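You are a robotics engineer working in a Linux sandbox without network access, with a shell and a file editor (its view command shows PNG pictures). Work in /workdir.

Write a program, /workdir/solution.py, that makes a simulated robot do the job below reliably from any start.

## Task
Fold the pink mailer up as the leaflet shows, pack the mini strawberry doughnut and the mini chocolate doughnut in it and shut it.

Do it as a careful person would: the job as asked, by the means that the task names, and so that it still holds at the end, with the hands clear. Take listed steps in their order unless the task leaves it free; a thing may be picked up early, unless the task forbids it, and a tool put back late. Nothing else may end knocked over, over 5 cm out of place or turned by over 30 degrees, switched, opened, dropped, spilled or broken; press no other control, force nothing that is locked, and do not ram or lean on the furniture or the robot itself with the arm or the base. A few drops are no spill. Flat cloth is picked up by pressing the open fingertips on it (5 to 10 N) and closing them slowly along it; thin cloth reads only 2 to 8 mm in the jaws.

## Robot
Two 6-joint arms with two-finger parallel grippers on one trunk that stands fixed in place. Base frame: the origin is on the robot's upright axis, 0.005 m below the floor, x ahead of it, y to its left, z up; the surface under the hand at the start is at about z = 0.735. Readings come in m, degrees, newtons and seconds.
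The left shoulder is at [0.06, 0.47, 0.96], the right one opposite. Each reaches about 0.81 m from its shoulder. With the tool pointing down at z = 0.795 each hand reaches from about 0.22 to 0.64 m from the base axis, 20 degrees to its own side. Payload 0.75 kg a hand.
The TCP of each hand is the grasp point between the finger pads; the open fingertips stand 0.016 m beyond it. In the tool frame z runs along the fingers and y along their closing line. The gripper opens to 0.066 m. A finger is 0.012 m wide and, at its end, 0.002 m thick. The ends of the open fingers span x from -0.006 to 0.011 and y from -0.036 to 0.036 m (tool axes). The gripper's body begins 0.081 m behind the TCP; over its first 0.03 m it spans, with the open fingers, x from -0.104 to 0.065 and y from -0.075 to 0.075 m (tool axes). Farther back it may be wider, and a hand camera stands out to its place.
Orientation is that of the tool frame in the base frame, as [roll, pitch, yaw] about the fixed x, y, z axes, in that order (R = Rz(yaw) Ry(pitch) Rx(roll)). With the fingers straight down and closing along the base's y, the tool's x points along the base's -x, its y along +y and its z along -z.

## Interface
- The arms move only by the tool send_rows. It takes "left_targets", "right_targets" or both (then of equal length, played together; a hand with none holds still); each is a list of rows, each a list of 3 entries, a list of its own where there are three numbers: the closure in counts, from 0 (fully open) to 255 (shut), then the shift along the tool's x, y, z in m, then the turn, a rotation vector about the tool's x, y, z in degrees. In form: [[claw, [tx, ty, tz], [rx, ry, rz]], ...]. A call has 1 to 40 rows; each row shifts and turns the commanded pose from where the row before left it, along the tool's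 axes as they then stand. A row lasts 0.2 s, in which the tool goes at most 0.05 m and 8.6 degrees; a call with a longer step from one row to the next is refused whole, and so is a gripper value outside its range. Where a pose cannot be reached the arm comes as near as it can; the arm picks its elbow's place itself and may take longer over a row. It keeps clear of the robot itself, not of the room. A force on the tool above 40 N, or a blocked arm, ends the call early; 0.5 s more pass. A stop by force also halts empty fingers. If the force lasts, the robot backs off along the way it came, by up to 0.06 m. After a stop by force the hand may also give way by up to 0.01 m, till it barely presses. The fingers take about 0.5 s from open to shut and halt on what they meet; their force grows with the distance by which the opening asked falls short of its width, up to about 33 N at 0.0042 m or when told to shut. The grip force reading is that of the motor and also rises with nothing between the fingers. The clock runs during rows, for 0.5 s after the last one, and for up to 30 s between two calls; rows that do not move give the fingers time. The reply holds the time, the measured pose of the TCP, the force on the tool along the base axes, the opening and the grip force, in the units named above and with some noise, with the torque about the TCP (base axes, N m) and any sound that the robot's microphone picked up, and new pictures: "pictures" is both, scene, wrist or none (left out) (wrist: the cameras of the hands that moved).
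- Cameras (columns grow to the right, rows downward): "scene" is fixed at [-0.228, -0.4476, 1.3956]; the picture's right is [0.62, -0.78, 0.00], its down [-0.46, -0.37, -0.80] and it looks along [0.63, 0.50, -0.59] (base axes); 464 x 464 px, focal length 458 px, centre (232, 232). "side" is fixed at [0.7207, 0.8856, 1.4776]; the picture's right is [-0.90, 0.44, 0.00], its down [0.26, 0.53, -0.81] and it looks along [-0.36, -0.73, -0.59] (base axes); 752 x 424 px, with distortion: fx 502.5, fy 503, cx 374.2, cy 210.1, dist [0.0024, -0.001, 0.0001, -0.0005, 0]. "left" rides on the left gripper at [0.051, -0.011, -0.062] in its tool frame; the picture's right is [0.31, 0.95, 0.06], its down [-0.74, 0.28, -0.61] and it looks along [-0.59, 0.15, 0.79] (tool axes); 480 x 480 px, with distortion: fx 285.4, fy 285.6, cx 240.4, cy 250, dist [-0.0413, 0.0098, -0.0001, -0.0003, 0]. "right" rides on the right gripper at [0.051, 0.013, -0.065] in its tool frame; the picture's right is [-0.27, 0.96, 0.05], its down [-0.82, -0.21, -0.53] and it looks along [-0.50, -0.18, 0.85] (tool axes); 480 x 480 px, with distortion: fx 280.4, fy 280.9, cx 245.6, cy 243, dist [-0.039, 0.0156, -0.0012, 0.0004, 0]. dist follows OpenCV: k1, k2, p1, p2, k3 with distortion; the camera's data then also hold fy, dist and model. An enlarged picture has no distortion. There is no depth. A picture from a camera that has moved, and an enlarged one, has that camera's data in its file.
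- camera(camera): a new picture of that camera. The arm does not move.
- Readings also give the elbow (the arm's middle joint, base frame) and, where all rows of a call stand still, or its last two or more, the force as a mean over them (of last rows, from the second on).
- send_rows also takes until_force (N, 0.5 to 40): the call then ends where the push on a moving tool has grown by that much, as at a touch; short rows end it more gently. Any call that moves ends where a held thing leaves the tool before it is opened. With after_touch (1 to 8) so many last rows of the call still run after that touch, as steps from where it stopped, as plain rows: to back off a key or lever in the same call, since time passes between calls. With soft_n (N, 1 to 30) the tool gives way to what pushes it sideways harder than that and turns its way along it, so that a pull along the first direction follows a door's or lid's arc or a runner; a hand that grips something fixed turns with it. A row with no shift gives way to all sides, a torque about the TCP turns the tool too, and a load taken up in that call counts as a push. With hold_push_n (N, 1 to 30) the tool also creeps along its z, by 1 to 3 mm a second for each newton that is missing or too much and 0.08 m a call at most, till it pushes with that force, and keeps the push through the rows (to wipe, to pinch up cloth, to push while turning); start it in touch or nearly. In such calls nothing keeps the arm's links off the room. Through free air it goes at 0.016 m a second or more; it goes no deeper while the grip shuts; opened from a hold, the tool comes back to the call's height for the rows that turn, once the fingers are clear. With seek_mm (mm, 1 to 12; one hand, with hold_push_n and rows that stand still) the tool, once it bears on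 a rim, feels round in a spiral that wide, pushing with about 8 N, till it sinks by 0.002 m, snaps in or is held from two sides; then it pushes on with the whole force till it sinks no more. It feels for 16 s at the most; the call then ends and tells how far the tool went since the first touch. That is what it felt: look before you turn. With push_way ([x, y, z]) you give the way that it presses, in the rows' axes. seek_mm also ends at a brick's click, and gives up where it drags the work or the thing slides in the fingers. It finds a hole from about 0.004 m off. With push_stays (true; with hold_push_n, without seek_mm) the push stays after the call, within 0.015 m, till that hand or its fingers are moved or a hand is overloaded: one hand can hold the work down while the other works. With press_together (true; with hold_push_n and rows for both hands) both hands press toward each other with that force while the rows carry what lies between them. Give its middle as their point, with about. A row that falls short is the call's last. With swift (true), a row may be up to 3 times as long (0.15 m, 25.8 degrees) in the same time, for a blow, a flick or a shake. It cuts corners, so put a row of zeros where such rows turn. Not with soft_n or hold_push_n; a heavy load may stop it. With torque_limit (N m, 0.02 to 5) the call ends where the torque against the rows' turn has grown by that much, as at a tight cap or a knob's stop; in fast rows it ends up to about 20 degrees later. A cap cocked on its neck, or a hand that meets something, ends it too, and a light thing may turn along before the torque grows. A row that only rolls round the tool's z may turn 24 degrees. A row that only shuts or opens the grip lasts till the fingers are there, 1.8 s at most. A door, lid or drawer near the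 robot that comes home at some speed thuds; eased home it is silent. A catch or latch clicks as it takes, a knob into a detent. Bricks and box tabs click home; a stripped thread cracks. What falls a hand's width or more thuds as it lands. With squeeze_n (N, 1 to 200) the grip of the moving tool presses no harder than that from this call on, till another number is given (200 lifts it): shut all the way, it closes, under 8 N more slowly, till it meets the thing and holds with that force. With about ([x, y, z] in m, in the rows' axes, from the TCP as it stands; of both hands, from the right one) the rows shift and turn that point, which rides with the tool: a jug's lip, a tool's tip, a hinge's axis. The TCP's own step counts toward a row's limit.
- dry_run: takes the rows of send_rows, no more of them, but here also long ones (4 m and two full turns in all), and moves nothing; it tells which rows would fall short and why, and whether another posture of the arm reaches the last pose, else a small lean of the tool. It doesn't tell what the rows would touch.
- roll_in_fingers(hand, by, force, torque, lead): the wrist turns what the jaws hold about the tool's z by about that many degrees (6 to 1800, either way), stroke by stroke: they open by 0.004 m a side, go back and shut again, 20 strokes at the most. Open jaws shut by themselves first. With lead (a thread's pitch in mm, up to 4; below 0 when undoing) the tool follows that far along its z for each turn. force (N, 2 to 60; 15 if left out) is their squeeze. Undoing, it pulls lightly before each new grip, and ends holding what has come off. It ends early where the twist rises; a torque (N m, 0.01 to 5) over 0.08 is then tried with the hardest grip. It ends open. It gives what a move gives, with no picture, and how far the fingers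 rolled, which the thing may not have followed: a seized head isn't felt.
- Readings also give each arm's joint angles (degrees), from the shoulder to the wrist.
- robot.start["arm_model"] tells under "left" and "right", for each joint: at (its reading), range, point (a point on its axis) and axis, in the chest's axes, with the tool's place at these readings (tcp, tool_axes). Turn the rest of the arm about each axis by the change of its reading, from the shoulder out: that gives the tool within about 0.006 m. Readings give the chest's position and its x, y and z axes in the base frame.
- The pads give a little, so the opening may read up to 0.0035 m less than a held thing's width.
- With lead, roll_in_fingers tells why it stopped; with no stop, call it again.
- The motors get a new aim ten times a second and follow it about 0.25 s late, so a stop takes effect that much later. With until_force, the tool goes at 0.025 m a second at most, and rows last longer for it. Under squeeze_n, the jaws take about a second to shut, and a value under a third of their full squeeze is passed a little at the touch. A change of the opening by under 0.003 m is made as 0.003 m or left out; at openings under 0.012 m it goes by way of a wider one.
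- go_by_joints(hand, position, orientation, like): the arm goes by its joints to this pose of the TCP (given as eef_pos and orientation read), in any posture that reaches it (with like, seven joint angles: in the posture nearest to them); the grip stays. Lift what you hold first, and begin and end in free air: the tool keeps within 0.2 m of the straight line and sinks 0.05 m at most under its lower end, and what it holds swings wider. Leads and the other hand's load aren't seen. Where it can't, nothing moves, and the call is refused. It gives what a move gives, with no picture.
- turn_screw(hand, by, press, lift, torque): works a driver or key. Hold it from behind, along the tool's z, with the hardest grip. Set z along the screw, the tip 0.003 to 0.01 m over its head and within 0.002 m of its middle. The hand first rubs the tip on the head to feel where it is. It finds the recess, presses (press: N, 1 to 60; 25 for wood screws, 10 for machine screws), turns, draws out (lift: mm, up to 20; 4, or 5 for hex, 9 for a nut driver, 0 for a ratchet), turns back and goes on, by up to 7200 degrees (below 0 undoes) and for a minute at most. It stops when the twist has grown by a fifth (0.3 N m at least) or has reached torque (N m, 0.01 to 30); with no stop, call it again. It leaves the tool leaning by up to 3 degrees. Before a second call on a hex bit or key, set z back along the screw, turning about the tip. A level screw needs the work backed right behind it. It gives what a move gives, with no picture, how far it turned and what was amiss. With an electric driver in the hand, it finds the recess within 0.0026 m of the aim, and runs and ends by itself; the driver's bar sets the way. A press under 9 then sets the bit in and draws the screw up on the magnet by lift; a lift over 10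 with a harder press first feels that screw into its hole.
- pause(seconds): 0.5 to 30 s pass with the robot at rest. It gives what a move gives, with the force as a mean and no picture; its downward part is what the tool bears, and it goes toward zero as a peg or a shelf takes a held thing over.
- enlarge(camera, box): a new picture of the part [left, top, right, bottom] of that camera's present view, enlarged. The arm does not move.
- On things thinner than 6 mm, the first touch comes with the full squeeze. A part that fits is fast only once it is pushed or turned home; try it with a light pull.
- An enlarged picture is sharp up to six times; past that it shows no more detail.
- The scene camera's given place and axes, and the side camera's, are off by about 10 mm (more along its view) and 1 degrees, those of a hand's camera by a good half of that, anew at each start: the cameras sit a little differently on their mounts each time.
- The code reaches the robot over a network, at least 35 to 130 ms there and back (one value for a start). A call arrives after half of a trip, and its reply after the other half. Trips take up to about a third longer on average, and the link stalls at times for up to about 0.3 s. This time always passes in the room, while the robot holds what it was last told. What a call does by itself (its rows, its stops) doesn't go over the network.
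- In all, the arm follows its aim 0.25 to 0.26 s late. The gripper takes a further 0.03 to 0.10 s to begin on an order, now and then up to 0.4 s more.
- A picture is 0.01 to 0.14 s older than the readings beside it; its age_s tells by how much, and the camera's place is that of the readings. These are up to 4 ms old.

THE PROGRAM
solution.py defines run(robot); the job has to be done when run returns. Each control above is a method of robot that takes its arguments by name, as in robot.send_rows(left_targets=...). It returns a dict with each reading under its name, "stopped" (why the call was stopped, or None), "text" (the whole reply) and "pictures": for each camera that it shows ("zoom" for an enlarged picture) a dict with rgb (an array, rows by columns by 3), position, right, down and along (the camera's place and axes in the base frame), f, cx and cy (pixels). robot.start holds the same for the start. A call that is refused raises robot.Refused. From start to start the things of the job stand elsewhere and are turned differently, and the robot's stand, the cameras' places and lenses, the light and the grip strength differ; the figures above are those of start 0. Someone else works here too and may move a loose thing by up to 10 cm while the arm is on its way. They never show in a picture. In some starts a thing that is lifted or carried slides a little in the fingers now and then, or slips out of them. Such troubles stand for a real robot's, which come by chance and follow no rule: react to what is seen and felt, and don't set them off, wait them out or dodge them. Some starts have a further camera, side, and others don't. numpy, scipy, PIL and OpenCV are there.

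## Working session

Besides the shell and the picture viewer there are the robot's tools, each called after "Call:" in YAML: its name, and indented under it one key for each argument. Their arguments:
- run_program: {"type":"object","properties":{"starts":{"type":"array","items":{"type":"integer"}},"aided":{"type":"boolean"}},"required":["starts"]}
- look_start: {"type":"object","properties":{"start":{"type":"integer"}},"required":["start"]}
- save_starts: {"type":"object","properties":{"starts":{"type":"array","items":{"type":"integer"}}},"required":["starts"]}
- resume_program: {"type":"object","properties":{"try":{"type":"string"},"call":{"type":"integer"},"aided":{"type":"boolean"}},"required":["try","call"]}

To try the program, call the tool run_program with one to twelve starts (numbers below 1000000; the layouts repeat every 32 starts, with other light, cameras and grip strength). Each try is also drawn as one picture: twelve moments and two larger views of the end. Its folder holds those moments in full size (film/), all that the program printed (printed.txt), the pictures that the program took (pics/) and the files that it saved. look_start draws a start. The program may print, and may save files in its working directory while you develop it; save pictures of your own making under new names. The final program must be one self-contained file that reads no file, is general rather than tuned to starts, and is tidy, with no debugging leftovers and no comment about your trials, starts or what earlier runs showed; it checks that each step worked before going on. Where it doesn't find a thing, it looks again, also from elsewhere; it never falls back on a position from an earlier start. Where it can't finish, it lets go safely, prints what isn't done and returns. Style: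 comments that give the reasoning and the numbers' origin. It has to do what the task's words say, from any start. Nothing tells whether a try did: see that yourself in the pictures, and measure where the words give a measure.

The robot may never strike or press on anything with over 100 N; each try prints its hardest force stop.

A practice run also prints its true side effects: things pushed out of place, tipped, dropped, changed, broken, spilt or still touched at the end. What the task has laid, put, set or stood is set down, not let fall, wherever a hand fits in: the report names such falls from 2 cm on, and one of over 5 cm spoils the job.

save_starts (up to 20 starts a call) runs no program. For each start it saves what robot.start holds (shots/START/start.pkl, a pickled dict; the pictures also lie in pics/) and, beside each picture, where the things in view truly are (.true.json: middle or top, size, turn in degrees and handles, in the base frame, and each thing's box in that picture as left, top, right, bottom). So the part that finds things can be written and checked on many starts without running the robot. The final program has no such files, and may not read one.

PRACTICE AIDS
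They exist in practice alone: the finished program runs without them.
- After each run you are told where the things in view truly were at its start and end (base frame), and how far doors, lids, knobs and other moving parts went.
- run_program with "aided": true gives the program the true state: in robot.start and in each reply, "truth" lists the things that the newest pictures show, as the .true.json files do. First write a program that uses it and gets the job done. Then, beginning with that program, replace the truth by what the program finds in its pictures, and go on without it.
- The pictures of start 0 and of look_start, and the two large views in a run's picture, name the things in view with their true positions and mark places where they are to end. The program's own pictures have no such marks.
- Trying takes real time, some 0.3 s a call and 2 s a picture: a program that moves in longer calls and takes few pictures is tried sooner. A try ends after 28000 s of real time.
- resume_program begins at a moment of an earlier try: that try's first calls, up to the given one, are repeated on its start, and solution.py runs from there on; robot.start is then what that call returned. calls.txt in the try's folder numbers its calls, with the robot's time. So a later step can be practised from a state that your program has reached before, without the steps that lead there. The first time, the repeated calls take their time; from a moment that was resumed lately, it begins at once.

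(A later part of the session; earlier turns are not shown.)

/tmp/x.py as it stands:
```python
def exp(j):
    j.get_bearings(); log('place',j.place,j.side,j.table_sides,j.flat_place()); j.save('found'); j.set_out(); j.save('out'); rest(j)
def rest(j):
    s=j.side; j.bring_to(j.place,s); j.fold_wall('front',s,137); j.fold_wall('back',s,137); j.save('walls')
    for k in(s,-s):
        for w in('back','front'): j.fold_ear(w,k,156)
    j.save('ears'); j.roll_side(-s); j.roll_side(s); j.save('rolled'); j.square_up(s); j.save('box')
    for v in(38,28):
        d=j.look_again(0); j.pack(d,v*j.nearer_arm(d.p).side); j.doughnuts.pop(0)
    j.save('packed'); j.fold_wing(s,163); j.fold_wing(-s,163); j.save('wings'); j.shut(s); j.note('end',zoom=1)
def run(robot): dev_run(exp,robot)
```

```bash
cd /workdir && cat src/e_find.py src/f_bench.py
```

```text
# ---------------------------------------------------------------- finding the things

def pinkest_point(views, table):
    """The middle of the largest pink area on the table."""
    grid = table_grid((400, 0, table), (320, 600), 10)
    pink = cv2.GaussianBlur(from_above(views, grid, lambda view: view.pink), (0, 0), 7)
    return grid.reshape(-1, 3)[pink.argmax()]


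def table_grid(centre, half, cell):
    xs, ys = (np.arange(-h, h + cell / 2, cell) for h in half)
    return np.stack(np.meshgrid(xs, ys, [0.0], indexing="ij"), -1)[:, :, 0] + centre


def from_above(views, grid, measure):
    """The mean over the views of an image that is made of each, at the grid's points; 0 where none sees them."""
    total, weight = 0, 1e-3
    for view in views:
        pixels = view.project(grid)
        shows = sample(view.open, pixels) > 0.99
        total, weight = total + shows * sample(measure(view), pixels), weight + shows
    return (total / weight).astype(np.float32)


def find_blank(views, table):
    """The flat blank, to a centimetre or two."""
    middle, tries = pinkest_point(views, table), []
    for yaw in range(-150, 181, 30):
        mailer = Mailer((*middle - turn(Z, yaw) @ BLANK_MIDDLE, yaw))
        tries.append((climb(mailer, views, unknowns(mailer.place, 30, 30, 0, 12)), mailer))
    return max(tries, key=lambda t: t[0])[1]


def align(mailer, view, reaches=(45, 35, 25, 15)):
    """Nudges one view until the blank shows where it is thought to lie."""
    return fit(mailer, [view], unknowns(view.nudge, 15, 15, 15, 4, 4, 4), reaches)


def calibrate(mailer, views):
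    """Finds the arms' errors and the blank's place from views of it.

    The spreads follow the robot's description: the hands lie some mm and 2 to 6 degrees from
    where they are read, their cameras about 5 mm and half a degree from where they are given.
    """
    arms, matches = dict.fromkeys(view.arm for view in views), {}
    for view in views:
        align(mailer, view)
    for arm in arms:
        learn_palette(mailer, [view for view in views if view.arm is arm])
    for view in views:
        found = align(mailer, view, (25, 15, 8, 4, 3))
        if support(mailer, [view]) > 0.7:
            matches.update(found)
        view.nudge[:] = 0
    if any(sum(view.arm is arm for view in matches) < 7 for arm in arms):
        raise Trouble("the flat blank is not seen well enough")
    free = unknowns(mailer.place, 30, 30, 15, 10)
    for arm in arms:
        for errors, spreads in ((arm.q_error, np.radians([0.7, 0.7, 0.7, 2, 1.3, 2])), (arm.base_error, (3, 3, 3)),
                                (arm.camera_error, (4, 4, 8, 0.4, 0.4, 0.4))):
            errors[:] = 0
            free += unknowns(errors, *spreads)
    for noise in (10, 2, 0.5):
        adjust(mailer, matches, free, noise, rounds=2)
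    # One place explains all the views only if nobody has moved the blank between them.
    if sum(np.median(np.abs(misfit(mailer, view, edges))) > 1.5 for view, edges in matches.items()) > 2:
        raise Trouble("the views of the blank do not agree")
    for arm in arms:
        learn_palette(mailer, [view for view in matches if view.arm is arm])


def refit(mailer, views, unsure):
    """Lays the model on the views, where it was or else up to 100 mm away. Tells whether it fits."""
    def settle(shift, spread):
        trial = Mailer(mailer.place + (*shift, 0, 0))
        trial.angles.update(mailer.angles)
        loose = unknowns(trial.place, spread, spread, 0, spread / 3) + [Unknown(trial.angles, k, 20) for k in unsure]
        firm = [Unknown(trial.angles, k, 3) for k in PANELS if k != "floor" and k not in unsure]
        climb(trial, views, loose)
        fit(trial, views, loose + firm, (14, 10, 7, 4, 3, 2))
        return support(trial, views), trial

    tries = [settle((0, 0), 10)]
    if tries[0][0] < 0.6:
        tries += [settle(80 * turn(Z, angle)[:2, 0], 30) for angle in range(0, 360, 60)]
    share, best = max(tries, key=lambda t: t[0])
    refit.share = share
    if share < 0.5:
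        return False
    mailer.place[:] = best.place
    mailer.angles.update(best.angles)
    return True


def yellowness(view):
    red, green, blue = view.rgb.transpose(2, 0, 1)
    return np.minimum(red, 1.25 * green) - blue


def whiteness(view):
    darker = view.rgb[..., :2].min(2)
    return np.clip((darker - 85) / 60, 0, 1) * (1 - view.pink)


def find_leaflet(mailer, views):
    """The frame of the leaflet's foot, x into it: a white band 420 mm long with the table before and beside it."""
    middle, best = mailer.frame()(BLANK_MIDDLE), (0.25, None)
    table = from_above(views, table_grid(middle, (700, 700), 5), whiteness)
    for yaw in range(-50, 51, 2):
        frame = Pose(middle, turn(Z, yaw))
        grid = frame(table_grid((310, 0, 0), (190, 500), 5))
        white = sample(table, (grid - middle + 700)[..., 1::-1] / 5)
        band, patch = cv2.blur(white, (84, 3)), cv2.blur(white, (6, 3))
        beside = np.roll(patch, 49, 1) + np.roll(patch, -49, 1)
        score = (band - np.roll(band, 3, 0) - 0.25 * beside)[3:, 49:-49]
        if score.max() > best[0]:
            best = score.max(), Pose(grid[3:, 49:-49].reshape(-1, 3)[score.argmax()], frame.r) * Pose(-7.5 * X)
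    if not best[1]:
        raise Trouble("the leaflet is not found")
    return best[1]


def find_table_sides(views, leaflet):
    """Where the table ends to the right and to the left, along the leaflet's y: two steps in hue, 800 mm apart."""
    grid = leaflet(table_grid((-170, 0, 0), (160, 600), 4))
    bare = from_above(views, grid, lambda view: 1 - view.pink) > 0.7
    hue = np.dstack([from_above(views, grid, lambda view: np.log(view.rgb[..., c] / view.rgb[..., 1])) for c in (0, 2)])
    ys = np.linspace(-600, 600, bare.shape[1])
    alike = np.linalg.norm(hue - np.median(hue[bare & (np.abs(ys) < 290)], axis=0), axis=2) < 0.15
    rise = gaussian_filter1d((alike & bare).sum(0) / (bare.sum(0) + 1), 3, order=1)
    right = ys[np.argmax(rise[:-200] - rise[200:])]
    return right, right + 800


def doughnut_spots(mailer, views, leaflet):
    """Yellow spots of a doughnut's size on the table round the mailer, the clearest first."""
    cell, middle = 4, mailer.frame()(BLANK_MIDDLE)
    grid = table_grid((450, 0, middle[2] + 20), (300, 600), cell)
    yellow = cv2.morphologyEx(from_above(views, grid, yellowness), cv2.MORPH_CLOSE, np.ones((4, 4)))
    yellow = cv2.GaussianBlur(yellow, (0, 0), 8 / cell)
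    around = [np.roll(yellow, np.rint(48 / cell * turn(Z, a)[:2, 0]).astype(int), (0, 1)) for a in range(0, 360, 30)]
    score = yellow - np.sort(around, 0)[-2]
    score[np.linalg.norm(grid - middle, axis=2) > 540] = 0
    score[(np.abs(mailer.frame().inverse()(grid))[..., :2] < (FLOOR_U, FLOOR_V)).all(2)] = 0
    behind = leaflet.inverse()(grid)
    score[(behind[..., 0] > 0) & (np.abs(behind[..., 1]) < 210 + behind[..., 0])] = 0
    peaks = (score == cv2.dilate(score, np.ones((15, 15)))) & (score > 8)
    return [spot - 20 * Z for spot in grid[peaks][np.argsort(-score[peaks])]]


Doughnut = namedtuple("Doughnut", "p yaw")  # the middle of its foot, and the way to a flat side of its pack


def measure_doughnut(views, near):
    """The doughnut within 30 mm of a point, from close views; None if there is none.

    Seen from above it is a warm disc of 25 mm radius, 16 mm over the table. Its darker
    label runs from the middle to a flat side of the square pack.
    """
    grid = table_grid(near + 16 * Z, (60, 60), 1)
    warm = from_above(views, grid, lambda view: view.rgb[..., 0] - view.rgb[..., 2])
    slopes = np.stack(np.gradient(cv2.GaussianBlur(warm, (0, 0), 1)), -1)
    slopes /= np.linalg.norm(slopes, axis=2, keepdims=True) + 4
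    offset = table_grid((0, 0, 0), (30, 30), 1)[..., :2]
    radius = np.linalg.norm(offset, axis=2) + 1e-9
    ring = np.exp(-0.5 * (radius - 24.5)**2)
    score = -sum(cv2.matchTemplate(slopes[..., i].copy(), (ring * offset[..., i] / radius).astype(np.float32),
                                   cv2.TM_CCORR) for i in (0, 1)) / ring.sum()
    centre = grid[30:-30, 30:-30].reshape(-1, 3)[score.argmax()]
    spokes = centre + np.array([[turn(Z, a)[:, 0] * r for r in range(10, 23)] for a in range(0, 360, 3)])
    label = gaussian_filter1d(np.percentile(from_above(views, spokes, yellowness), 75, axis=1), 5, mode="wrap")
    return Doughnut(centre - 16 * Z, 3.0 * label.argmin()) if score.max() > 0.3 else None


# ---------------------------------------------------------------- looking and letting go

TABLE_GUESS = 735  # from the robot's description; the true height comes with the calibration
# Views of the whole table from above the leaflet's top: fingertip place and azimuth, for the left hand.
SURVEY = (((300, 260, 290), 0), ((330, 200, 290), -50), ((330, 400, 290), -30))
WIDER_SURVEY = (((380, 330, 290), 30), ((250, 150, 300), -20), ((420, 300, 290), -90))
# Views of the blank that between them turn every joint as far as the work will.
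CALIBRATION = (((0, 60, 0), -90, 100, 330), ((0, 0, 0), -40, 85, 330), ((0, 100, 0), 0, 100, 260),
               ((60, 60, 0), -90, 85, 250, -90), ((40, 0, 0), -90, 55, 300, -90), ((30, 0, 0), -90, 65, 330),
               ((0, -80, 0), -90, 75, 260), ((0, 40, 0), -120, 75, 280), ((-30, 30, 0), -80, 60, 300, 90),
               ((-20, 20, 0), -85, 30, 380, 90), ((40, 0, 0), -95, 30, 380, -90))
# Where a free hand waits and watches, and where else it looks from when that is not enough.
WATCH = (sighting((35, 0, 50), -78, 64, 390), sighting((35, 0, 50), -55, 75, 400), sighting((35, 0, 50), -95, 52, 380))


class Bench:
    """Knows where the things are, and keeps that up to date."""

    def __init__(self, robot):
        self.rig = Rig(robot, self.things)
        self.mailer = self.table_sides = None
        self.doughnuts = []  # those that still lie on the table
        self.at_work = set()  # the arms that are near the things

    def things(self):
        if not self.mailer:
            return TABLE_GUESS, np.zeros((0, 3))
        poses = list(self.mailer.panel_poses().values())
        card = [pose(np.insert(12 * np.argwhere(CHART[::12, ::12] == k) - 300, 2, 0, axis=1))
                for k, pose in enumerate(poses)]
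        rims = [pose(EDGE_POINT[EDGE_PANEL == k][::3]) for k, pose in enumerate(poses)]
        packs = [doughnut.p + turn(Z, a) @ (30, 0, 22) for doughnut in self.doughnuts for a in range(0, 360, 45)]
        return self.mailer.place[2], np.vstack(card + rims + packs)

    def hands(self, side):
        """The hand on that side of the mailer and the other one, seen as if it were the left side."""
        return [Hand(self.rig, self.rig.arms[s], self.mailer.frame, side) for s in (side, -side)]

    def hand_at(self, arm, origin):
        """A hand seen from a point of the table, along the robot's axes, as if it were the left one."""
        return Hand(self.rig, arm, lambda: Pose(origin), arm.side)

    def picture(self, arm):
        return View(arm, {**self.rig.reading, **self.rig.robot.camera(camera=arm.name)})

    def survey(self, stations):
        """Pictures of the whole table. The first station keeps the hands apart, wherever they start."""
        hands, views = [self.hand_at(arm, TABLE_GUESS * Z) for arm in self.rig.arms.values()], []
        hands.sort(key=lambda hand: hand.pose().p[1])
        for place, azimuth in stations:
            for hand in hands:
                hand.travel(To(place, aim(azimuth, 90), OPEN))
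                views.append(self.picture(hand.arm))
        return views

    def find_and_calibrate(self, stations):
        """Finds the blank and the leaflet, and uses the blank's known outline to calibrate both arms."""
        overview = self.survey(stations)
        self.mailer = find_blank(overview, TABLE_GUESS)
        for view in overview:
            align(self.mailer, view)
        self.rig.leaflet = find_leaflet(self.mailer, overview)
        views = list(overview)
        for arm in self.rig.arms.values():
            hand = self.hand_at(arm, self.mailer.frame()(BLANK_MIDDLE))
            for sight in CALIBRATION:
                way, low = sighting(*sight), sight[2] < 45
                if hand.can(way, low):
                    hand.travel(way, low)
                    views.append(self.picture(arm))
            self.hand_at(arm, TABLE_GUESS * Z).travel(To(SURVEY[-1][0], aim(SURVEY[-1][1], 90)))
        calibrate(self.mailer, views)
        self.rig.leaflet = find_leaflet(self.mailer, overview)
        self.table_sides = find_table_sides(overview, self.rig.leaflet)
        return overview

    def watch(self, arm, station=0):
        x, y, z, _ = self.mailer.place
        hand, way = self.hand_at(arm, vec(np.clip(x, 300, 400), y, z)), WATCH[station]
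        if np.linalg.norm(hand.pose().p - way.p) > 15:
            hand.travel(way)

    def approach(self, hand, way, flipped=False):
        """Brings a hand from where it watches to the start of its work."""
        hand.travel(way, flipped)
        self.at_work.add(hand.arm)

    def withdraw(self, hand, width=None):
        """Lets go, backs out along the fingers and goes to watch."""
        hand = self.hands(hand.arm.side)[0]
        hand.move(To(force=NO_FORCE), To(width=width), dwell=0.4)
        here = hand.pose()
        out = To(here.p, here.r).back(70)
        aside = To((min(out.p[0], 60), max(out.p[1], 230), max(out.p[2], 130)), here.r)
        hand.move(out, pace=12, squeeze_n=200)
        hand.move(aside if hand.can(aside, hand.arm.now.q[4] < 0) else To(out.p + 60 * Z), pace=25)
        self.at_work.discard(hand.arm)
        self.watch(hand.arm)

    def see(self, *unsure):
        """Measures the mailer's place and creases anew; the creases named may be far from what is expected."""
        views = []
        for station in range(len(WATCH)):
            for arm in self.rig.arms.values():
                if arm not in self.at_work:
                    self.watch(arm, station)
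                    views.append(self.picture(arm))
            if refit(self.mailer, views, unsure):
                return
        raise Trouble("the mailer is not seen as it should be")

    def see_unmoved(self):
        """Makes sure that a hand has found the mailer where it was aiming."""
        before = self.mailer.place.copy()
        self.see()
        if np.linalg.norm(self.mailer.place - before) > 18:
            raise Trouble("the mailer has moved")

    def find_doughnuts(self, count, overview=None):
        """The doughnuts that lie on the table."""
        if not count:
            return []
        for stations in (SURVEY, WIDER_SURVEY + SURVEY):
            spots = doughnut_spots(self.mailer, overview or self.survey(stations), self.rig.leaflet)
            found, overview = [], None
            for spot in spots[:count + 2]:
                doughnut = self.look_at_doughnut(spot)
                self.watch(self.nearer_arm(spot))
                if doughnut and all(np.linalg.norm(doughnut.p - other.p) > 40 for other in found):
                    found.append(doughnut)
                if len(found) == count:
                    return found
        raise Trouble("a doughnut is not found")

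    def nearer_arm(self, point):
        return self.rig.arms[1 if self.mailer.frame().inverse()(point)[1] > 0 else -1]

    def look_at_doughnut(self, near):
        """Measures a doughnut from two sides; the hand stays above it."""
        hand, views = self.hand_at(self.nearer_arm(near), near), []
        for azimuth, dip in ((-20, 95), (-80, 95), (-20, 70), (-60, 70), (-40, 55)):
            way = sighting((0, 0, 16), azimuth, dip, 215)
            if len(views) < 2 and hand.can(way):
                hand.travel(way)
                views.append(self.picture(hand.arm))
        return measure_doughnut(views, near) if views else None

    def doughnut_under(self, hand, near):
        return measure_doughnut([self.picture(hand.arm)], near)

    def look_inside(self, side):
        """The doughnuts that lie in the open box."""
        hand, found = self.hands(side)[0], []
        self.approach(hand, To((-40, 0, 125), aim(-90, 90, 90, 15), OPEN))
        view = self.picture(hand.arm)
        self.at_work.discard(hand.arm)
        self.watch(hand.arm)
        for v in (30, -30):
            doughnut = measure_doughnut([view], self.mailer.frame()((0, v, CARD)))
            if doughnut and all(np.linalg.norm(doughnut.p - other.p) > 40 for other in found):
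                found.append(doughnut)
        return found
```

```bash
cd /workdir && cat src/g_job.py
```

```text
# ---------------------------------------------------------------- the job
# Every move is written for the mailer's left side: "near" is the hand on that side, "far" the other.

WALL_SENSE = {"back": 1, "front": -1}
HOLDS = ((-20, -30, aim(90, 55, -90)), (-20, -10, aim(90, 75, -90, -20)), (-20, -10, aim(115, 80, -90, -22)),
         (-10, 10, aim(65, 85, -90, -22)), (-20, -35, aim(70, 45, -90)))


def wall_grip(wall, angle, press=2.0):
    """A grip on a wall from the side, over its flat ear, with the hand 28 degrees up in the wall's plane."""
    sense, fold = WALL_SENSE[wall], crease(wall, angle)
    return To(fold((sense * (FLOOR_U + 58), 76.5 + 2.5 * sense, CARD / 2)),
              fold.r @ aim(-90 - 28 * sense, 0, -90 * sense), 0, -press * Z)


def scoop(wall, angle, v=88, z=0):
    """The lower finger of the open hand under a wall; the hand rolls with the wall as far as the table lets it."""
    sense, fold = WALL_SENSE[wall], crease(wall, angle)
    azimuth = -90 if wall == "back" else np.interp(angle, (0, 60), (-115, -90))
    r = aim(azimuth, np.interp(angle, (0, 45, 90), (28, 20, 22)), sense * (0.65 * angle - 90))
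    return To(fold((sense * (FLOOR_U + 55), v, z)), r, OPEN, fold.r @ Z * min(angle / 8, 2.6), sense)


def over_ear(wall):
    return To((WALL_SENSE[wall] * 80, 150, 70), aim(-90, 85, -90), 30, finger=1)


def floor_hold(far, wall):
    """Where the shut fingertips press the floor while a wall is raised."""
    for u, v, r in HOLDS if wall == "back" else [(0, -10, aim(90, 70, -90))]:
        way = To(vec(u, v, CARD + 5 * abs(r[2, 0]) + 1.5 * abs(r[2, 1])), r, 0)
        if all(far.can(way.moved(z * Z)) for z in range(0, 91, 15)):
            return way
    raise Trouble("there is no room to hold the blank down")


def sliding_track(hand, places):
    """Waypoints on one spot of the blank, on the hand's own side, as the blank goes through the places."""
    turns = aim(-70, 75, -90), aim(-75, 55, -90), aim(-90, 85, -90, -22), aim(-110, 70, -90, -22)
    for (u, v), r in product(((20, 190), (20, 130), (80, 110), (165, 105)), turns):
        track = [To(hand.from_base(frame_at(place) * Pose((u, hand.arm.side * v, CARD + 1))).p, r, 0) for place in places]
        if all(hand.can(way) and hand.can(way.back(90)) for way in track):
            return track
    raise Trouble("the blank is out of reach")


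def lid_pose(back, lid):
    return crease("back", back) * crease("lid", lid)


class Job(Bench):

    def grip(self, hand, way, what):
        """Shuts the jaws on the card; they read 1.7 mm or more on it and 0 beside it."""
        hand.move(way, dwell=0.8)
        if hand.width() < 0.8:
            raise Trouble(f"the grip on the {what} missed")

    def slide_to(self, place):
        """Slides the flat blank over the table under two fingertips, far enough apart to turn it."""
        start = self.mailer.place
        places = np.linspace(start, place, 2 + int(np.abs(place - start) @ (1, 1, 0, 2.5) / 6))
        hands = [self.hand_at(arm, vec(0, 0, place[2])) for arm in self.rig.arms.values()]
        tracks = [sliding_track(hand, places) for hand in hands]
        for hand, (first, *_) in zip(hands, tracks):
            self.approach(hand, first.moved(70 * Z))
            hand.move(first.moved(12 * Z), pace=15)
            hand.move(first, To(force=-5 * Z), pace=3)
        self.rig.play({hand.arm: hand.path(track, pace=30) for hand, track in zip(hands, tracks)})
        self.note('slid', *hands)
        self.mailer.place = place.copy()
        for hand in hands:
            hand.shift(20 * Z)
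        for hand in hands:
            self.withdraw(hand)
        self.see()

    # ------------------------------------------------------------ front and back wall

    def hold_floor(self, far, wall):
        way = floor_hold(far, wall)
        self.approach(far, way.moved(85 * Z))
        far.move(way.moved(15 * Z), pace=15)
        far.move(way, To(force=-14 * Z), pace=3)
        self.see_unmoved()

    def lift_ear(self, near, wall, push):
        """Presses a pad on the ear's edge and takes it up by friction; it springs back to about 20 degrees."""
        start, edge = over_ear(wall), vec(WALL_SENSE[wall] * 80, EAR_END, 0)
        bite, arc = edge - 2 * Y, [crease((wall + " ear", 1), angle) for angle in range(7, 64, 7)]
        self.approach(near, start)
        near.move(start._replace(p=edge + (0, 8, 8)))
        near.move(To(edge + 5 * Y, force=-2 * Z, finger=1), To(edge + Y, finger=1),
                  To(bite, force=(0, -push, -2), finger=1), To(), To(),
                  *[To(fold(bite), force=fold.r @ Y * -push, finger=1) for fold in arc], pace=12)
        near.shift((0, 25, 12))
        self.withdraw(near)

    def scoop_wall(self, wall, side):
        """Raises a flat wall: a finger slides under its lifted ear, takes the wall up, and the jaws shut on it."""
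        near, far = self.hands(side)
        ear = wall + " ear", side
        self.hold_floor(far, wall)
        for push in (5, 6.5, 8):
            if self.mailer.angles[ear] < 12:
                self.lift_ear(near, wall, push)
                self.mailer.angles[ear] = 18
                self.see(ear)
        if self.mailer.angles[ear] < 12:
            raise Trouble(f"the {wall} wall's ear does not come up")
        self.approach(near, scoop(wall, 0, 145, 40).back(70), flipped=True)
        near.move(scoop(wall, 0, 145, 12), pace=15)
        near.move(scoop(wall, 0, 142, 2), scoop(wall, 0, 93, 2), *[scoop(wall, a) for a in (10, 20, 30)], pace=4.5)
        grip, top = wall_grip(wall, 68), scoop(wall, 68)
        near.move(scoop(wall, 45), scoop(wall, 58), *[top._replace(p=grip.p, r=grip.r, width=w) for w in (OPEN, 8)])
        self.mailer.angles.update({wall: 68, ear: 0})
        self.grip(near, grip, wall + " wall")
        self.note('gripped', near, far)
        far.shift(20 * Z)
        self.withdraw(far)
        self.note('free', near)

    def take_wall(self, wall, side):
        """Ends with the near hand gripping the wall."""
        near, angle = self.hands(side)[0], self.mailer.angles[wall]
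        if angle < 25:
            self.scoop_wall(wall, side)
        else:
            grip = wall_grip(wall, max(angle, 50))
            self.approach(near, grip.back(110, 60), flipped=True)
            near.move(grip.back(0, 60))
            self.grip(near, grip, wall + " wall")
        return near

    def turn_wall(self, near, wall, angle, press=2.0, dwell=0.0):
        start, self.mailer.angles[wall] = max(self.mailer.angles[wall], 50), angle
        near.move(*[wall_grip(wall, a, p) for a, p in np.linspace((start, 2), (angle, press), 9)[1:]], dwell=dwell)

    def bring_to(self, place, side, peak):
        """Raises the back wall and drags the blank by it.

        The wall is left at about 50 degrees: steeper, the lid is in the hand's way at the front wall,
        and below 40 its weight tips the blank over.
        """
        near = self.take_wall("back", side)
        self.turn_wall(near, "back", peak)
        self.note('up', near)
        for self.mailer.place in np.linspace(self.mailer.place, place, 4)[1:]:
            near.move(wall_grip("back", peak))
        self.note('dragged', near)
        self.turn_wall(near, "back", 54, press=0)
        self.note('down', near)
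        self.withdraw(near, 40)
        self.see("back")

    def fold_wall(self, wall, side, peak):
        """A crease keeps a little over half of its fold, and more the longer it is held."""
        near = self.take_wall(wall, side)
        self.turn_wall(near, wall, peak, dwell=6)
        self.note('peak', near)
        self.turn_wall(near, wall, 80 if wall == "front" else 64, press=0)
        self.note('down', near)
        self.withdraw(near, 40)
        self.see(wall)

    # ------------------------------------------------------------ ears and side walls

    def hold_front(self, side):
        """The far hand takes the front wall from above, sets it upright and presses the box on the table."""
        near, far = self.hands(side)
        if far.arm in self.at_work:
            return
        if near.arm in self.at_work:
            self.withdraw(near, 40)
            self.see()
        self.take_front(far)
        self.set_front(far, 88)
        self.see_unmoved()

    def take_front(self, far):
        way = self.front_grip(self.mailer.angles["front"])
        self.approach(far, way.back(110, 36))
        far.move(way.back(0, 36), pace=12)
        self.grip(far, way, "front wall")

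    def set_front(self, far, angle):
        far.move(self.front_grip(angle)._replace(force=-10 * Z), pace=3)
        self.mailer.angles["front"] = angle

    def front_grip(self, angle):
        """Once the lid's wings are folded, the hand has to lie lower to pass beside them."""
        height, v, dip = (58, -44, 44) if self.mailer.angles["wing", 1] > 45 else (52, -48, 55)
        return To(crease("front", angle)((-FLOOR_U - height, v, CARD / 2)), aim(90, dip, 0, 90 - angle), 0)

    def push_round(self, near, pusher, peak):
        """Folds a standing ear or wing with the shut fingertips; pusher(angle, push) gives their pose."""
        near.move(pusher(0, 0), *[pusher(angle, 1) for angle in np.linspace(10, peak, 13)], pace=6, dwell=5)
        near.move(*[pusher(angle, push) for angle, push in np.linspace((peak, 1), (90, 0), 5)])
        self.withdraw(near)

    def fold_ear(self, wall, side, peak):
        def pusher(angle, push, reach=35, gap=0):
            fold = crease(wall, self.mailer.angles[wall]) * crease((wall + " ear", 1), angle)
            return To(fold((sense * (FLOOR_U + 14), EAR_V + reach, -tip_radius(angle) - gap)),
                      aim(-90 + sense * (5 + angle / 10), 38, -90 * sense), 0, fold.r @ Z * 1.6 * push)

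        near, sense = self.hands(side)[0], WALL_SENSE[wall]
        self.hold_front(side)
        outside = pusher(0, 0, 70, 12)
        self.approach(near, outside.moved((0, 70, 70)), flipped=True)
        near.move(outside, pusher(0, 0, 50, 10), pusher(0, 0, 35, 8), pace=15)
        self.mailer.angles[wall + " ear", side] = 90
        self.push_round(near, pusher, peak)
        self.see((wall + " ear", side), "back")

    def roll_side(self, side):
        """Stands a side wall up, rolls it over the ears and drives its tab into the slot."""
        def under(outer, roll, along, dip, width, push):
            top = min(0.85 * roll, 105)
            fold = crease(("outer", 1), outer) * crease(("top", 1), top) * crease(("inner", 1), roll - top)
            return To(fold((-10, INNER_V + along, -1)), aim(-90, dip, -90, 5), width, fold.r @ Z * push, -1)

        near, far = self.hands(side)
        self.hold_front(side)
        # The holding hand tips the box by 5 degrees, so that the fingertips get under the flap's end.
        self.approach(near, To((-10, 262, 110), aim(-90, 48, -90), 0))
        near.move(To((-10, 258, 20)), pace=20)
        held = far.pose()
        tipped = Pose((0, -FLOOR_V, 6), turn(X, 5)) * Pose(FLOOR_V * Y) * held
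        far.move(To(force=NO_FORCE), To(tipped.p, tipped.r), pace=3)
        near.move(To((-10, 255, 4)), To((-10, 218, 4)))
        far.move(To(held.p, held.r), To(force=-10 * Z), pace=3)
        # One finger pushes the flap up and over while the other passes above it, into the box.
        near.move(*[under(*pose) for pose in (
            (20, 10, 42, 35, 0, 0), (45, 14, 40, 25, 0, 0), (70, 16, 40, 20, 66, 1), (90, 20, 40, 20, 66, 1),
            (90, 45, 40, 25, 66, 2), (90, 70, 40, 35, 66, 2), (90, 95, 40, 45, 64, 2))])
        near.move(*[under(*pose) for pose in (
            (90, 112, 42, 55, 58, 2), (90, 130, 46, 68, 50, 2), (90, 145, 52, 82, 44, 2), (90, 156, 60, 92, 38, 2))],
                  pace=4)
        self.note('rolled', near)
        # The double wall is pinched at its foot; tilting the pinch shears the inner wall down into the slot.
        near.move(To((-10, 95, 12), aim(-90, 92, -90, 5), 34, NO_FORCE, 1), pace=3)
        near.move(*[To((-10, 95, 13), width=width, finger=1) for width in (28, 24, 20, 16, 12, 9)], dwell=0.4)
        near.move(To(width=0), dwell=1)
        self.note('pinch', near)
        near.move(To(r=aim(-90, 104, -90, 5), force=-6 * Z), dwell=1)
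        self.note('tilt', near)
        near.move(To(r=aim(-90, 92, -90, 5), width=26, force=NO_FORCE), dwell=0.6)
        near.shift(-20 * near.pose().r[:, 2])
        self.mailer.angles.update({("outer", side): 88, ("top", side): 82, ("inner", side): 99})
        self.withdraw(near)
        self.see(("outer", side), ("inner", side))

    def press_strip(self, side, seat=False):
        """Presses on a side wall's top with both fingertips.

        On its inner edge that seats the tab; farther out it holds the box and leaves room for the wing.
        """
        hand, r = self.hands(side)[0], aim(-90, 25, 180)
        u, v, width = (-2, 83, 46) if seat else (-14, 87, 38)
        self.approach(hand, To((u, 150, 120), r, width))
        hand.move(To((u, v, 94)), pace=15)
        hand.move(To((u, v, 78.5)), To(force=-14 * Z), pace=3, dwell=3 * seat)
        hand.check_place()
        return hand

    def square_up(self, side, peak):
        """Pushes the back wall upright, where the friction of its ears keeps it."""
        def pusher(angle, push, gap=0):
            fold = crease("back", angle)
            return To(fold((FLOOR_U + 60, 78, -5 - gap)), aim(-110, 22, -90), 0, fold.r @ Z * push)

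        near, far = self.hands(side)
        self.hold_front(side)
        start = self.mailer.angles["back"]
        outside = pusher(start, 0, 8)
        self.approach(near, outside.moved((34, 85, 52)), flipped=True)
        near.move(outside, pace=15)
        near.move(pusher(start, 0), *[pusher(angle, 3.5) for angle in np.linspace(start + 3, peak, 4)], pace=4, dwell=3)
        self.note('squared', near)
        self.mailer.angles["back"] = 88
        near.shift(10 * X)
        self.withdraw(near)
        self.withdraw(far, 40)
        self.see("back")

    def seat_tabs(self, side):
        """Presses both side walls' tops level."""
        near, far = self.hands(side)
        self.press_strip(side, seat=True)
        self.see()
        self.press_strip(-side, seat=True)
        self.note('seated', near, far)
        self.mailer.angles.update({(name, s): 90 for name in ("outer", "top", "inner") for s in (1, -1)})
        for hand in (far, near):
            hand.shift(20 * Z)
            self.withdraw(hand)
        self.see()

    # ------------------------------------------------------------ doughnuts

    def grasps(self, doughnut, leans):
        """Hands and orientations for taking a doughnut by two flat sides of its pack, the best first."""
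        own, lying = self.nearer_arm(doughnut.p), self.doughnuts
        self.doughnuts = [other for other in lying if other is not doughnut]
        grasps = ((self.hand_at(arm, doughnut.p),
                   turn(Z, (arm.side * doughnut.yaw + 45) % 90 + quarter + askew) @ aim(-90, 90, 90, lean))
                  for arm, lean, askew, quarter in product((own, self.rig.arms[-own.side]), leans, (0, 15, -15),
                                                           (-45, 45, 135, 225)))
        grasps = [(hand, r) for hand, r in grasps if hand.can(To(5 * Z, r)) and hand.can(To(70 * Z, r))
                  and all(hand.gap(To(z * Z, r, OPEN)) > 6 for z in (22, 70))]
        self.doughnuts = lying
        return grasps

    def pick(self, doughnut, hand, r):
        """Takes a doughnut, far more lightly than the 7 N that dent it."""
        self.approach(hand, To(70 * Z, r, OPEN))
        self.doughnuts = [other for other in self.doughnuts if other is not doughnut]
        seen = self.doughnut_under(hand, doughnut.p)
        if not seen or np.linalg.norm(seen.p - doughnut.p) > 8:
            raise Trouble("a doughnut has been moved")
        hand.move(To(5 * Z), pace=6)
        hand.move(To(width=0), dwell=2, squeeze_n=3)
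        self.note('picked', hand)
        self.check_held(hand)

    def check_held(self, hand):
        if hand.width() < 40:
            raise Trouble("a doughnut has been missed or has slipped out")

    def set_down(self, hand):
        self.check_held(hand)
        self.withdraw(hand, min(OPEN, hand.width() + 9))

    def put_aside(self, doughnut, spots):
        """Carries a doughnut just above the table to the first of the spots that a hand can bring it to."""
        grasps = self.grasps(doughnut, (0, 15, -15, 28, -28, 40, -40))
        for spot, (hand, r), yaw in product(spots, grasps, (0, 30, -30, 60, -60)):
            way = To(hand.from_base(Pose(spot)).p + 18 * Z, turn(Z, yaw) @ r)
            if hand.can(way) and hand.can(way.back(70)):
                break
        else:
            raise Trouble("there is no room within reach to put a doughnut aside")
        self.pick(doughnut, hand, r)
        hand.shift(13 * Z)
        hand.travel(way)
        hand.shift(-13 * Z, pace=5)
        self.check_held(hand)
        self.doughnuts.append(doughnut._replace(p=spot))
        self.set_down(hand)

    def pack(self, doughnut, v):
        """The hand leans off the lid, and toward the middle as far as its tapering fingers need."""
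        hand, r = self.grasps(doughnut, [15])[0]
        self.pick(doughnut, hand, r)
        hand, v = self.hands(hand.arm.side)[0], hand.arm.side * v
        tilt = 0.8 * (v - np.clip(v, -24, 24))
        hand.shift(20 * Z)
        hand.travel(To((-10, 250, 25), turn(Z, 15) @ aim(-90, 90, 90, 15)))
        self.check_held(hand)
        hand.move(To((-20, 170, 90)), To((-20, 100, 90)), To((-2, v, 90), aim(-90, 90 + tilt, 90, 15)), pace=12)
        hand.move(To((-2, v, CARD + 5 + 0.35 * abs(tilt))), pace=5)
        self.note('in', hand)
        self.set_down(hand)
        self.see()

    # ------------------------------------------------------------ lid

    def fold_wing(self, side, peak):
        def pusher(angle, push, reach=42, gap=0):
            fold = lid * crease(("wing", 1), angle)
            return To(fold((168, WING_V + reach, -tip_radius(angle) - gap)), aim(-85 + angle / 10, 15, -90), 0,
                      fold.r @ Z * 1.7 * push)

        near, far = self.hands(side)
        angles = self.mailer.angles
        # The far hand grips across the crease between lid and flap, which makes the two one stiff board.
        lid = lid_pose(angles["back"], angles["lid"])
        grip = To(lid((197, -60, CARD / 2)), lid.r @ aim(140, 0, 90), 0)
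        self.approach(far, grip.back(110, 40), flipped=True)
        far.move(grip.back(0, 40), pace=12)
        self.grip(far, grip._replace(force=-4 * Z), "lid")
        self.see_unmoved()
        lid = lid_pose(angles["back"], angles["lid"])
        self.approach(near, pusher(0, 0, 130, 14))
        near.move(pusher(0, 0, 70, 12), pusher(0, 0, 42, 10), pace=15)
        angles["wing", side] = 95
        self.push_round(near, pusher, peak)
        self.withdraw(far, 40)
        self.see(("wing", side))

    def fold_flap(self, side):
        """Turns the tuck flap by its edge as far as the finger has room before the wing."""
        def clamp(lid, flap):
            fold = lid_pose(angles["back"], lid) * crease("flap", flap)
            return To(fold((FLAP_U + 28, 70, CARD / 2)), fold.r @ aim(-80, 0, 90), 0)

        near, far = self.hands(side)
        self.hold_front(side)
        angles = self.mailer.angles
        start, peak, rest = (angles["lid"], angles["flap"]), (6, 104), (3, 62)
        self.approach(near, clamp(*start).back(120, 40))
        near.move(clamp(*start).back(0, 40), pace=12)
        self.grip(near, clamp(*start), "tuck flap")
        near.move(*[clamp(*stage) for stage in np.linspace(start, peak, 8)[1:]], dwell=5)
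        self.note('flap', near, far)
        near.move(*[clamp(*stage) for stage in np.linspace(peak, rest, 4)[1:]])
        angles["lid"], angles["flap"] = rest
        self.withdraw(near, 20)
        self.withdraw(far, 30)
        self.see("flap")

    def shut_lid(self, side):
        """Pinches lid and flap together from outside, leads the flap into the box and presses the lid home.

        The flap passes the front wall from 111 degrees on, and meets the edges of the wings at 115.
        """
        def pinch(lid, flap, tighter=0, push=0, gap=0):
            fold = lid_pose(angles["back"], lid)
            on_lid, on_flap = fold((FLAP_U - 31, 15, 0)), (fold * crease("flap", flap))((FLAP_U + 31, 15, 0))
            r = (fold * crease("flap", flap / 2)).r @ aim(-90, -35)
            return To((on_lid + on_flap) / 2 + (5 + gap) * r[:, 0], r, np.linalg.norm(on_flap - on_lid) - tighter,
                      -push * Z)

        def lead(*stages, **options):
            near.move(*[pinch(*stage) for pair in zip(stages, stages[1:]) for stage in np.linspace(*pair, 7)[1:]],
                      **options)
            angles.update(lid=stages[-1][0], flap=90)
            self.note('lead', near, zoom=[('scene',)])

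        near, angles = self.hands(side)[0], self.mailer.angles
        start = angles["lid"], angles["flap"], 0, 0
        self.approach(near, pinch(*start, gap=15).moved((0, 40, 50)))
        near.move(pinch(*start, gap=12), pace=15)
        bent, folded, tucked, shut = (18, 75, 0, 3), (25, 115, 6, 3), (62, 115, 6, 3), (91, 30, 0, 8)
        near.move(pinch(*start), pace=4)
        lead(start, bent, folded, squeeze_n=10, dwell=1)
        lead(folded, tucked)
        near.check_place()
        lead(tucked, (64, 85, 0, 3), (78, 45, 0, 4))
        lead((78, 45, 0, 4), shut, dwell=6)
        near.shift(25 * Z)
        self.withdraw(near)
        self.see("lid", "flap")


def tip_radius(angle):
    """From the middle of the shut fingertips to a panel that has turned about them: they are 10 by 2.6 mm."""
    return 5 * abs(np.cos(np.radians(angle))) + 1.3 * np.sin(np.radians(angle))
```

```bash
cd /workdir && cat src/h_plan.py; cat dev/x.py dev/go dev/lg dev/mk
```

```text
# ---------------------------------------------------------------- the order of the work

WORK_X = 354  # here the hands clear the robot's plate
# The hands' farthest points toward the leaflet, in the mailer's frame, when the walls are worked from the left.
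ELBOW_ROOM = np.array([(221, 146, 70), (270, 275, 140), (229, 276, 101), (230, 368, 160), (197, 400, 125),
                       (163, -380, 156), (166, -271, 55), (168, -334, 125)], float)
BLANK_DISTANCE = cv2.distanceTransform(np.pad(CHART < 0, 100, constant_values=1).astype(np.uint8), cv2.DIST_L2, 5)


def near_blank(points, places, gap):
    """Whether points are that near the flat blank at any of the places."""
    return np.any([sample(BLANK_DISTANCE, frame_at(place).inverse()(points)[:, 1::-1] + 400, outside=1e3) < gap
                   for place in places], axis=0)


def widened(test, points):
    """The test for points that may be 9 mm off, as a doughnut is when it has been put down."""
    return np.any([test(points + 9 * way) for way in (X, -X, Y, -Y)], axis=0)


class Plan(Job):
    """Chooses where to work, and goes through the steps, each until it is seen to be done."""

    def __init__(self, robot):
        super().__init__(robot)
        self.place = self.side = None  # where the mailer is folded, and from which side its walls are
        self.packed = []

    def achieve(self, what, done, act, *arguments, tries=3):
        for _ in range(tries):
            if done():
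                return
            try:
                act(*arguments)
            except Trouble as trouble:
                print("Trying again:", trouble)
                self.let_go()
                self.see(*[name for name, angle in self.mailer.angles.items() if angle > 10])
        if not done():
            raise Trouble("it is not so that " + what)

    def fold(self, name, least, act, *arguments):
        self.achieve(f"the crease {name} is folded", lambda: self.mailer.angles[name] > least, act, *arguments)

    def let_go(self):
        """Frees the hands, last the one that holds the work down; a doughnut is lowered first."""
        for arm in sorted(self.at_work, key=lambda arm: np.linalg.norm(arm.now.force)):
            hand = self.hands(arm.side)[0]
            if arm.now.width == 0 and hand.width() > 40:
                hand.shift((8 - hand.pose().p[2]) * Z, pace=5)
            self.withdraw(hand, np.clip(hand.width() + 10, 25, OPEN) if hand.width() > 0.8 else None)

    # ------------------------------------------------------------ making room

    def get_bearings(self):
        for stations in (SURVEY, SURVEY, WIDER_SURVEY + SURVEY):
            try:
                self.doughnuts = self.find_doughnuts(2, self.find_and_calibrate(stations))
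                return
            except Trouble as trouble:
                print("Looking again:", trouble)
        raise Trouble("the things of the job are not found")

    def choose_place(self):
        """Keeps the hands off the leaflet, and moves the blank and the doughnuts no more than that needs."""
        def cost(choice):
            self.place, self.side = choice
            room = leaflet_gap(self.rig.leaflet, frame_at(self.place)(ELBOW_ROOM * (1, self.side, 1))).min()
            parking = sum(min(self.parking(d, self.in_the_way)[1], default=1000) for d in self.doughnuts)
            return 40 * max(20 - room, 0) + parking + abs(self.place[1] - y) + self.place[1]**2 / 60

        _, y, z, _ = self.mailer.place
        self.place, self.side = min(product([vec(WORK_X, y, z, 0) for y in range(-60, 61, 15)], (1, -1)), key=cost)

    def flat_place(self):
        """The work place, drawn back as far as the flat lid needs to stay off the leaflet."""
        place = self.place.copy()
        place[0] = np.clip(self.mailer.place[0], 260, 310)
        while place[0] > 230 and leaflet_gap(self.rig.leaflet, frame_at(place)(EDGE_POINT)).min() < 15:
            place[0] -= 5
        return place

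    def lies_at(self, place, slack):
        return bool(np.all(np.abs(self.mailer.place - place) < slack * vec(8, 20, 1, 3)))

    def in_the_way(self, points):
        """Whether a doughnut there would be met by the blank or a low hand: their swept areas, widened by 35 mm."""
        def within(place, u_to, v_from, v_to):
            u, v, _ = frame_at(place).inverse()(points).T
            return (u < u_to) & (self.side * v > v_from) & (self.side * v < v_to)

        met = within(self.place, 65, -420, 420) | within(self.place, 122, -348, 348) | within(self.place, 208, 40, 262)
        if self.mailer.angles["back"] < 25:
            flat = self.flat_place()
            met |= near_blank(points, [flat], 35) | within(flat, 170, 0, 312)
        return met

    def parking(self, doughnut, blocked):
        """The free spots of the table, and for each a cost: the way there, and more if it is far out or needed later."""
        spots = table_grid((440, 0, doughnut.p[2]), (180, 520), 10).reshape(-1, 3)
        x, y, _ = self.rig.leaflet.inverse()(spots).T
        far = np.linalg.norm((spots - self.nearer_arm(doughnut.p).shoulder)[:, :2], axis=1)
        free = (x > -380) & (x < 120) & (y > self.table_sides[0] + 45) & (y < self.table_sides[1] - 45)
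        free &= (leaflet_gap(self.rig.leaflet, spots) > 42) & ~widened(blocked, spots) & (far < 700)
        for other in self.doughnuts:
            free &= (np.linalg.norm(spots - other.p, axis=1) > 100) | (other is doughnut)
        cost = np.linalg.norm(spots - doughnut.p, axis=1) + 2 * np.maximum(far - 570, 0)
        return spots[free], (cost + 300 * widened(self.in_the_way, spots))[free]

    def look_again(self, index):
        """A doughnut as it lies now; it may have been moved."""
        doughnut = self.look_at_doughnut(self.doughnuts[index].p)
        if not doughnut:
            del self.doughnuts[index]
            raise Trouble("a doughnut is not where it was")
        self.doughnuts[index] = doughnut
        return doughnut

    def one_is_lost(self):
        return len(self.doughnuts) + len(self.packed) != 2

    def move_doughnut(self, doughnut, spots, costs):
        self.put_aside(doughnut, spots[np.argsort(costs)[:60]])
        self.watch(self.nearer_arm(self.look_again(-1).p))

    def clear_the_way(self, blocked):
        def troublesome():
            return [i for i, doughnut in enumerate(self.doughnuts) if blocked(doughnut.p[None])[0]]

        def move_one():
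            if self.one_is_lost():
                self.doughnuts = self.find_doughnuts(2)
            else:
                doughnut = self.look_again(troublesome()[0])
                self.move_doughnut(doughnut, *self.parking(doughnut, blocked))

        self.achieve("the doughnuts are out of the way", lambda: not (self.one_is_lost() or troublesome()),
                     move_one, tries=9)

    def set_out(self):
        def slide():
            sweep = np.linspace(self.mailer.place, flat, 8)
            self.clear_the_way(lambda points: near_blank(points, sweep, 35))
            self.see_unmoved()
            self.slide_to(flat)

        self.see()
        self.choose_place()
        flat = self.flat_place()
        self.achieve("the blank lies square before the robot", lambda: self.lies_at(flat, 2), slide, tries=5)
        self.clear_the_way(self.in_the_way)
        self.see()

    # ------------------------------------------------------------ the leaflet's steps

    def raise_walls(self):
        self.achieve("the blank is at the work place", lambda: self.mailer.angles["back"] > 43 and self.lies_at(self.place, 1),
                     self.bring_to, self.place, self.side, 101, tries=4)
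        self.fold("front", 66, self.fold_wall, "front", self.side, 137)
        self.fold("back", 58, self.fold_wall, "back", self.side, 137)

    def fold_ears(self):
        for side, wall in product((self.side, -self.side), ("back", "front")):
            self.fold((wall + " ear", side), 80, self.fold_ear, wall, side, 156)

    def roll_sides(self):
        angles = self.mailer.angles
        for side in (-self.side, self.side):
            self.achieve("a side wall is locked",
                         lambda: angles["outer", side] > 72 and angles["top", side] + angles["inner", side] > 160,
                         self.roll_side, side)

    def finish_box(self):
        self.fold("back", 84, self.square_up, self.side, 90)
        self.seat_tabs(self.side)

    def pack_doughnuts(self):
        def pack_one():
            if self.one_is_lost():
                self.packed = self.look_inside(self.side)
                self.doughnuts = self.find_doughnuts(2 - len(self.packed))
                return
            doughnut = self.look_again(0)
            side = self.nearer_arm(doughnut.p).side
            if self.grasps(doughnut, [15]):
                # The two lie 66 mm apart, so that a finger fits between them, and leave room for the lid's wings.
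                taken = [self.mailer.frame().inverse()(other.p)[1] for other in self.packed]
                self.pack(doughnut, np.clip(taken[0] - np.copysign(66, taken[0]), -42, 42) if taken else 37 * side)
                self.packed = self.look_inside(side)
            else:
                spots, _ = self.parking(doughnut, lambda points: np.linalg.norm(points - self.place[:3], axis=1) < 210)
                self.move_doughnut(doughnut, spots, np.linalg.norm(spots - self.mailer.frame()((60, 270 * side, 0)), axis=1))

        self.achieve("both doughnuts are in the box", lambda: len(self.packed) == 2, pack_one, tries=10)

    def fold_wings(self):
        for side in (self.side, -self.side):
            self.fold(("wing", side), 89, self.fold_wing, side, 163)

    def close(self):
        self.fold("flap", 45, self.fold_flap, self.side)
        self.fold("lid", 78, self.shut_lid, self.side)


def run(robot):
    plan = Plan(robot)
    steps = [("finding the things", plan.get_bearings), ("making room", plan.set_out),
             ("raising the walls", plan.raise_walls), ("folding the ears", plan.fold_ears),
             ("rolling the side walls", plan.roll_sides), ("squaring the box", plan.finish_box),
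             ("packing the doughnuts", plan.pack_doughnuts), ("folding the wings", plan.fold_wings),
             ("shutting the lid", plan.close)]
    try:
        while steps:
            steps[0][1]()
            del steps[0]
    except Trouble as trouble:
        print(f"Stopped: {trouble}. Not done: {', '.join(name for name, _ in steps)}.")
        with suppress(Trouble):
            plan.let_go()
CHAIN=dict(found='get_bearings',out='set_out',walls='raise_walls',ears='fold_ears',rolls='roll_sides',box='finish_box',packed='pack_doughnuts',wings='fold_wings',end='close')
def chain(robot,state=None,until='end'):
    def exp(j):
        K=list(CHAIN)
        for k in K[K.index(state.split('/')[1])+1 if state else 0:K.index(until)+1]: getattr(j,CHAIN[k])(); j.save(k)
        j.note('end',zoom=1)
    dev_run(exp,robot,state)
#!/bin/sh
# dev/go "args of chain"
(cat /workdir/dev/x.py; echo "def run(robot): chain(robot,$1)") | /workdir/dev/mk
#!/bin/sh
# dev/lg RUN START : compact log
sed 's/  */ /g; s/\[ /[/g; s/ \]/]/g; s/\. / /g; s/\.\]/]/g; s/Trying again: //; s/achieve:[0-9]* < //g' /workdir/runs/$1_start$2/log.txt
#!/bin/sh
# stdin = experiment; builds solution.py with dev hooks
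cd /workdir; cat src/[a-y]_*.py dev/hooks.py - > solution.py; python3 -c "import ast;ast.parse(open('solution.py').read())"
```

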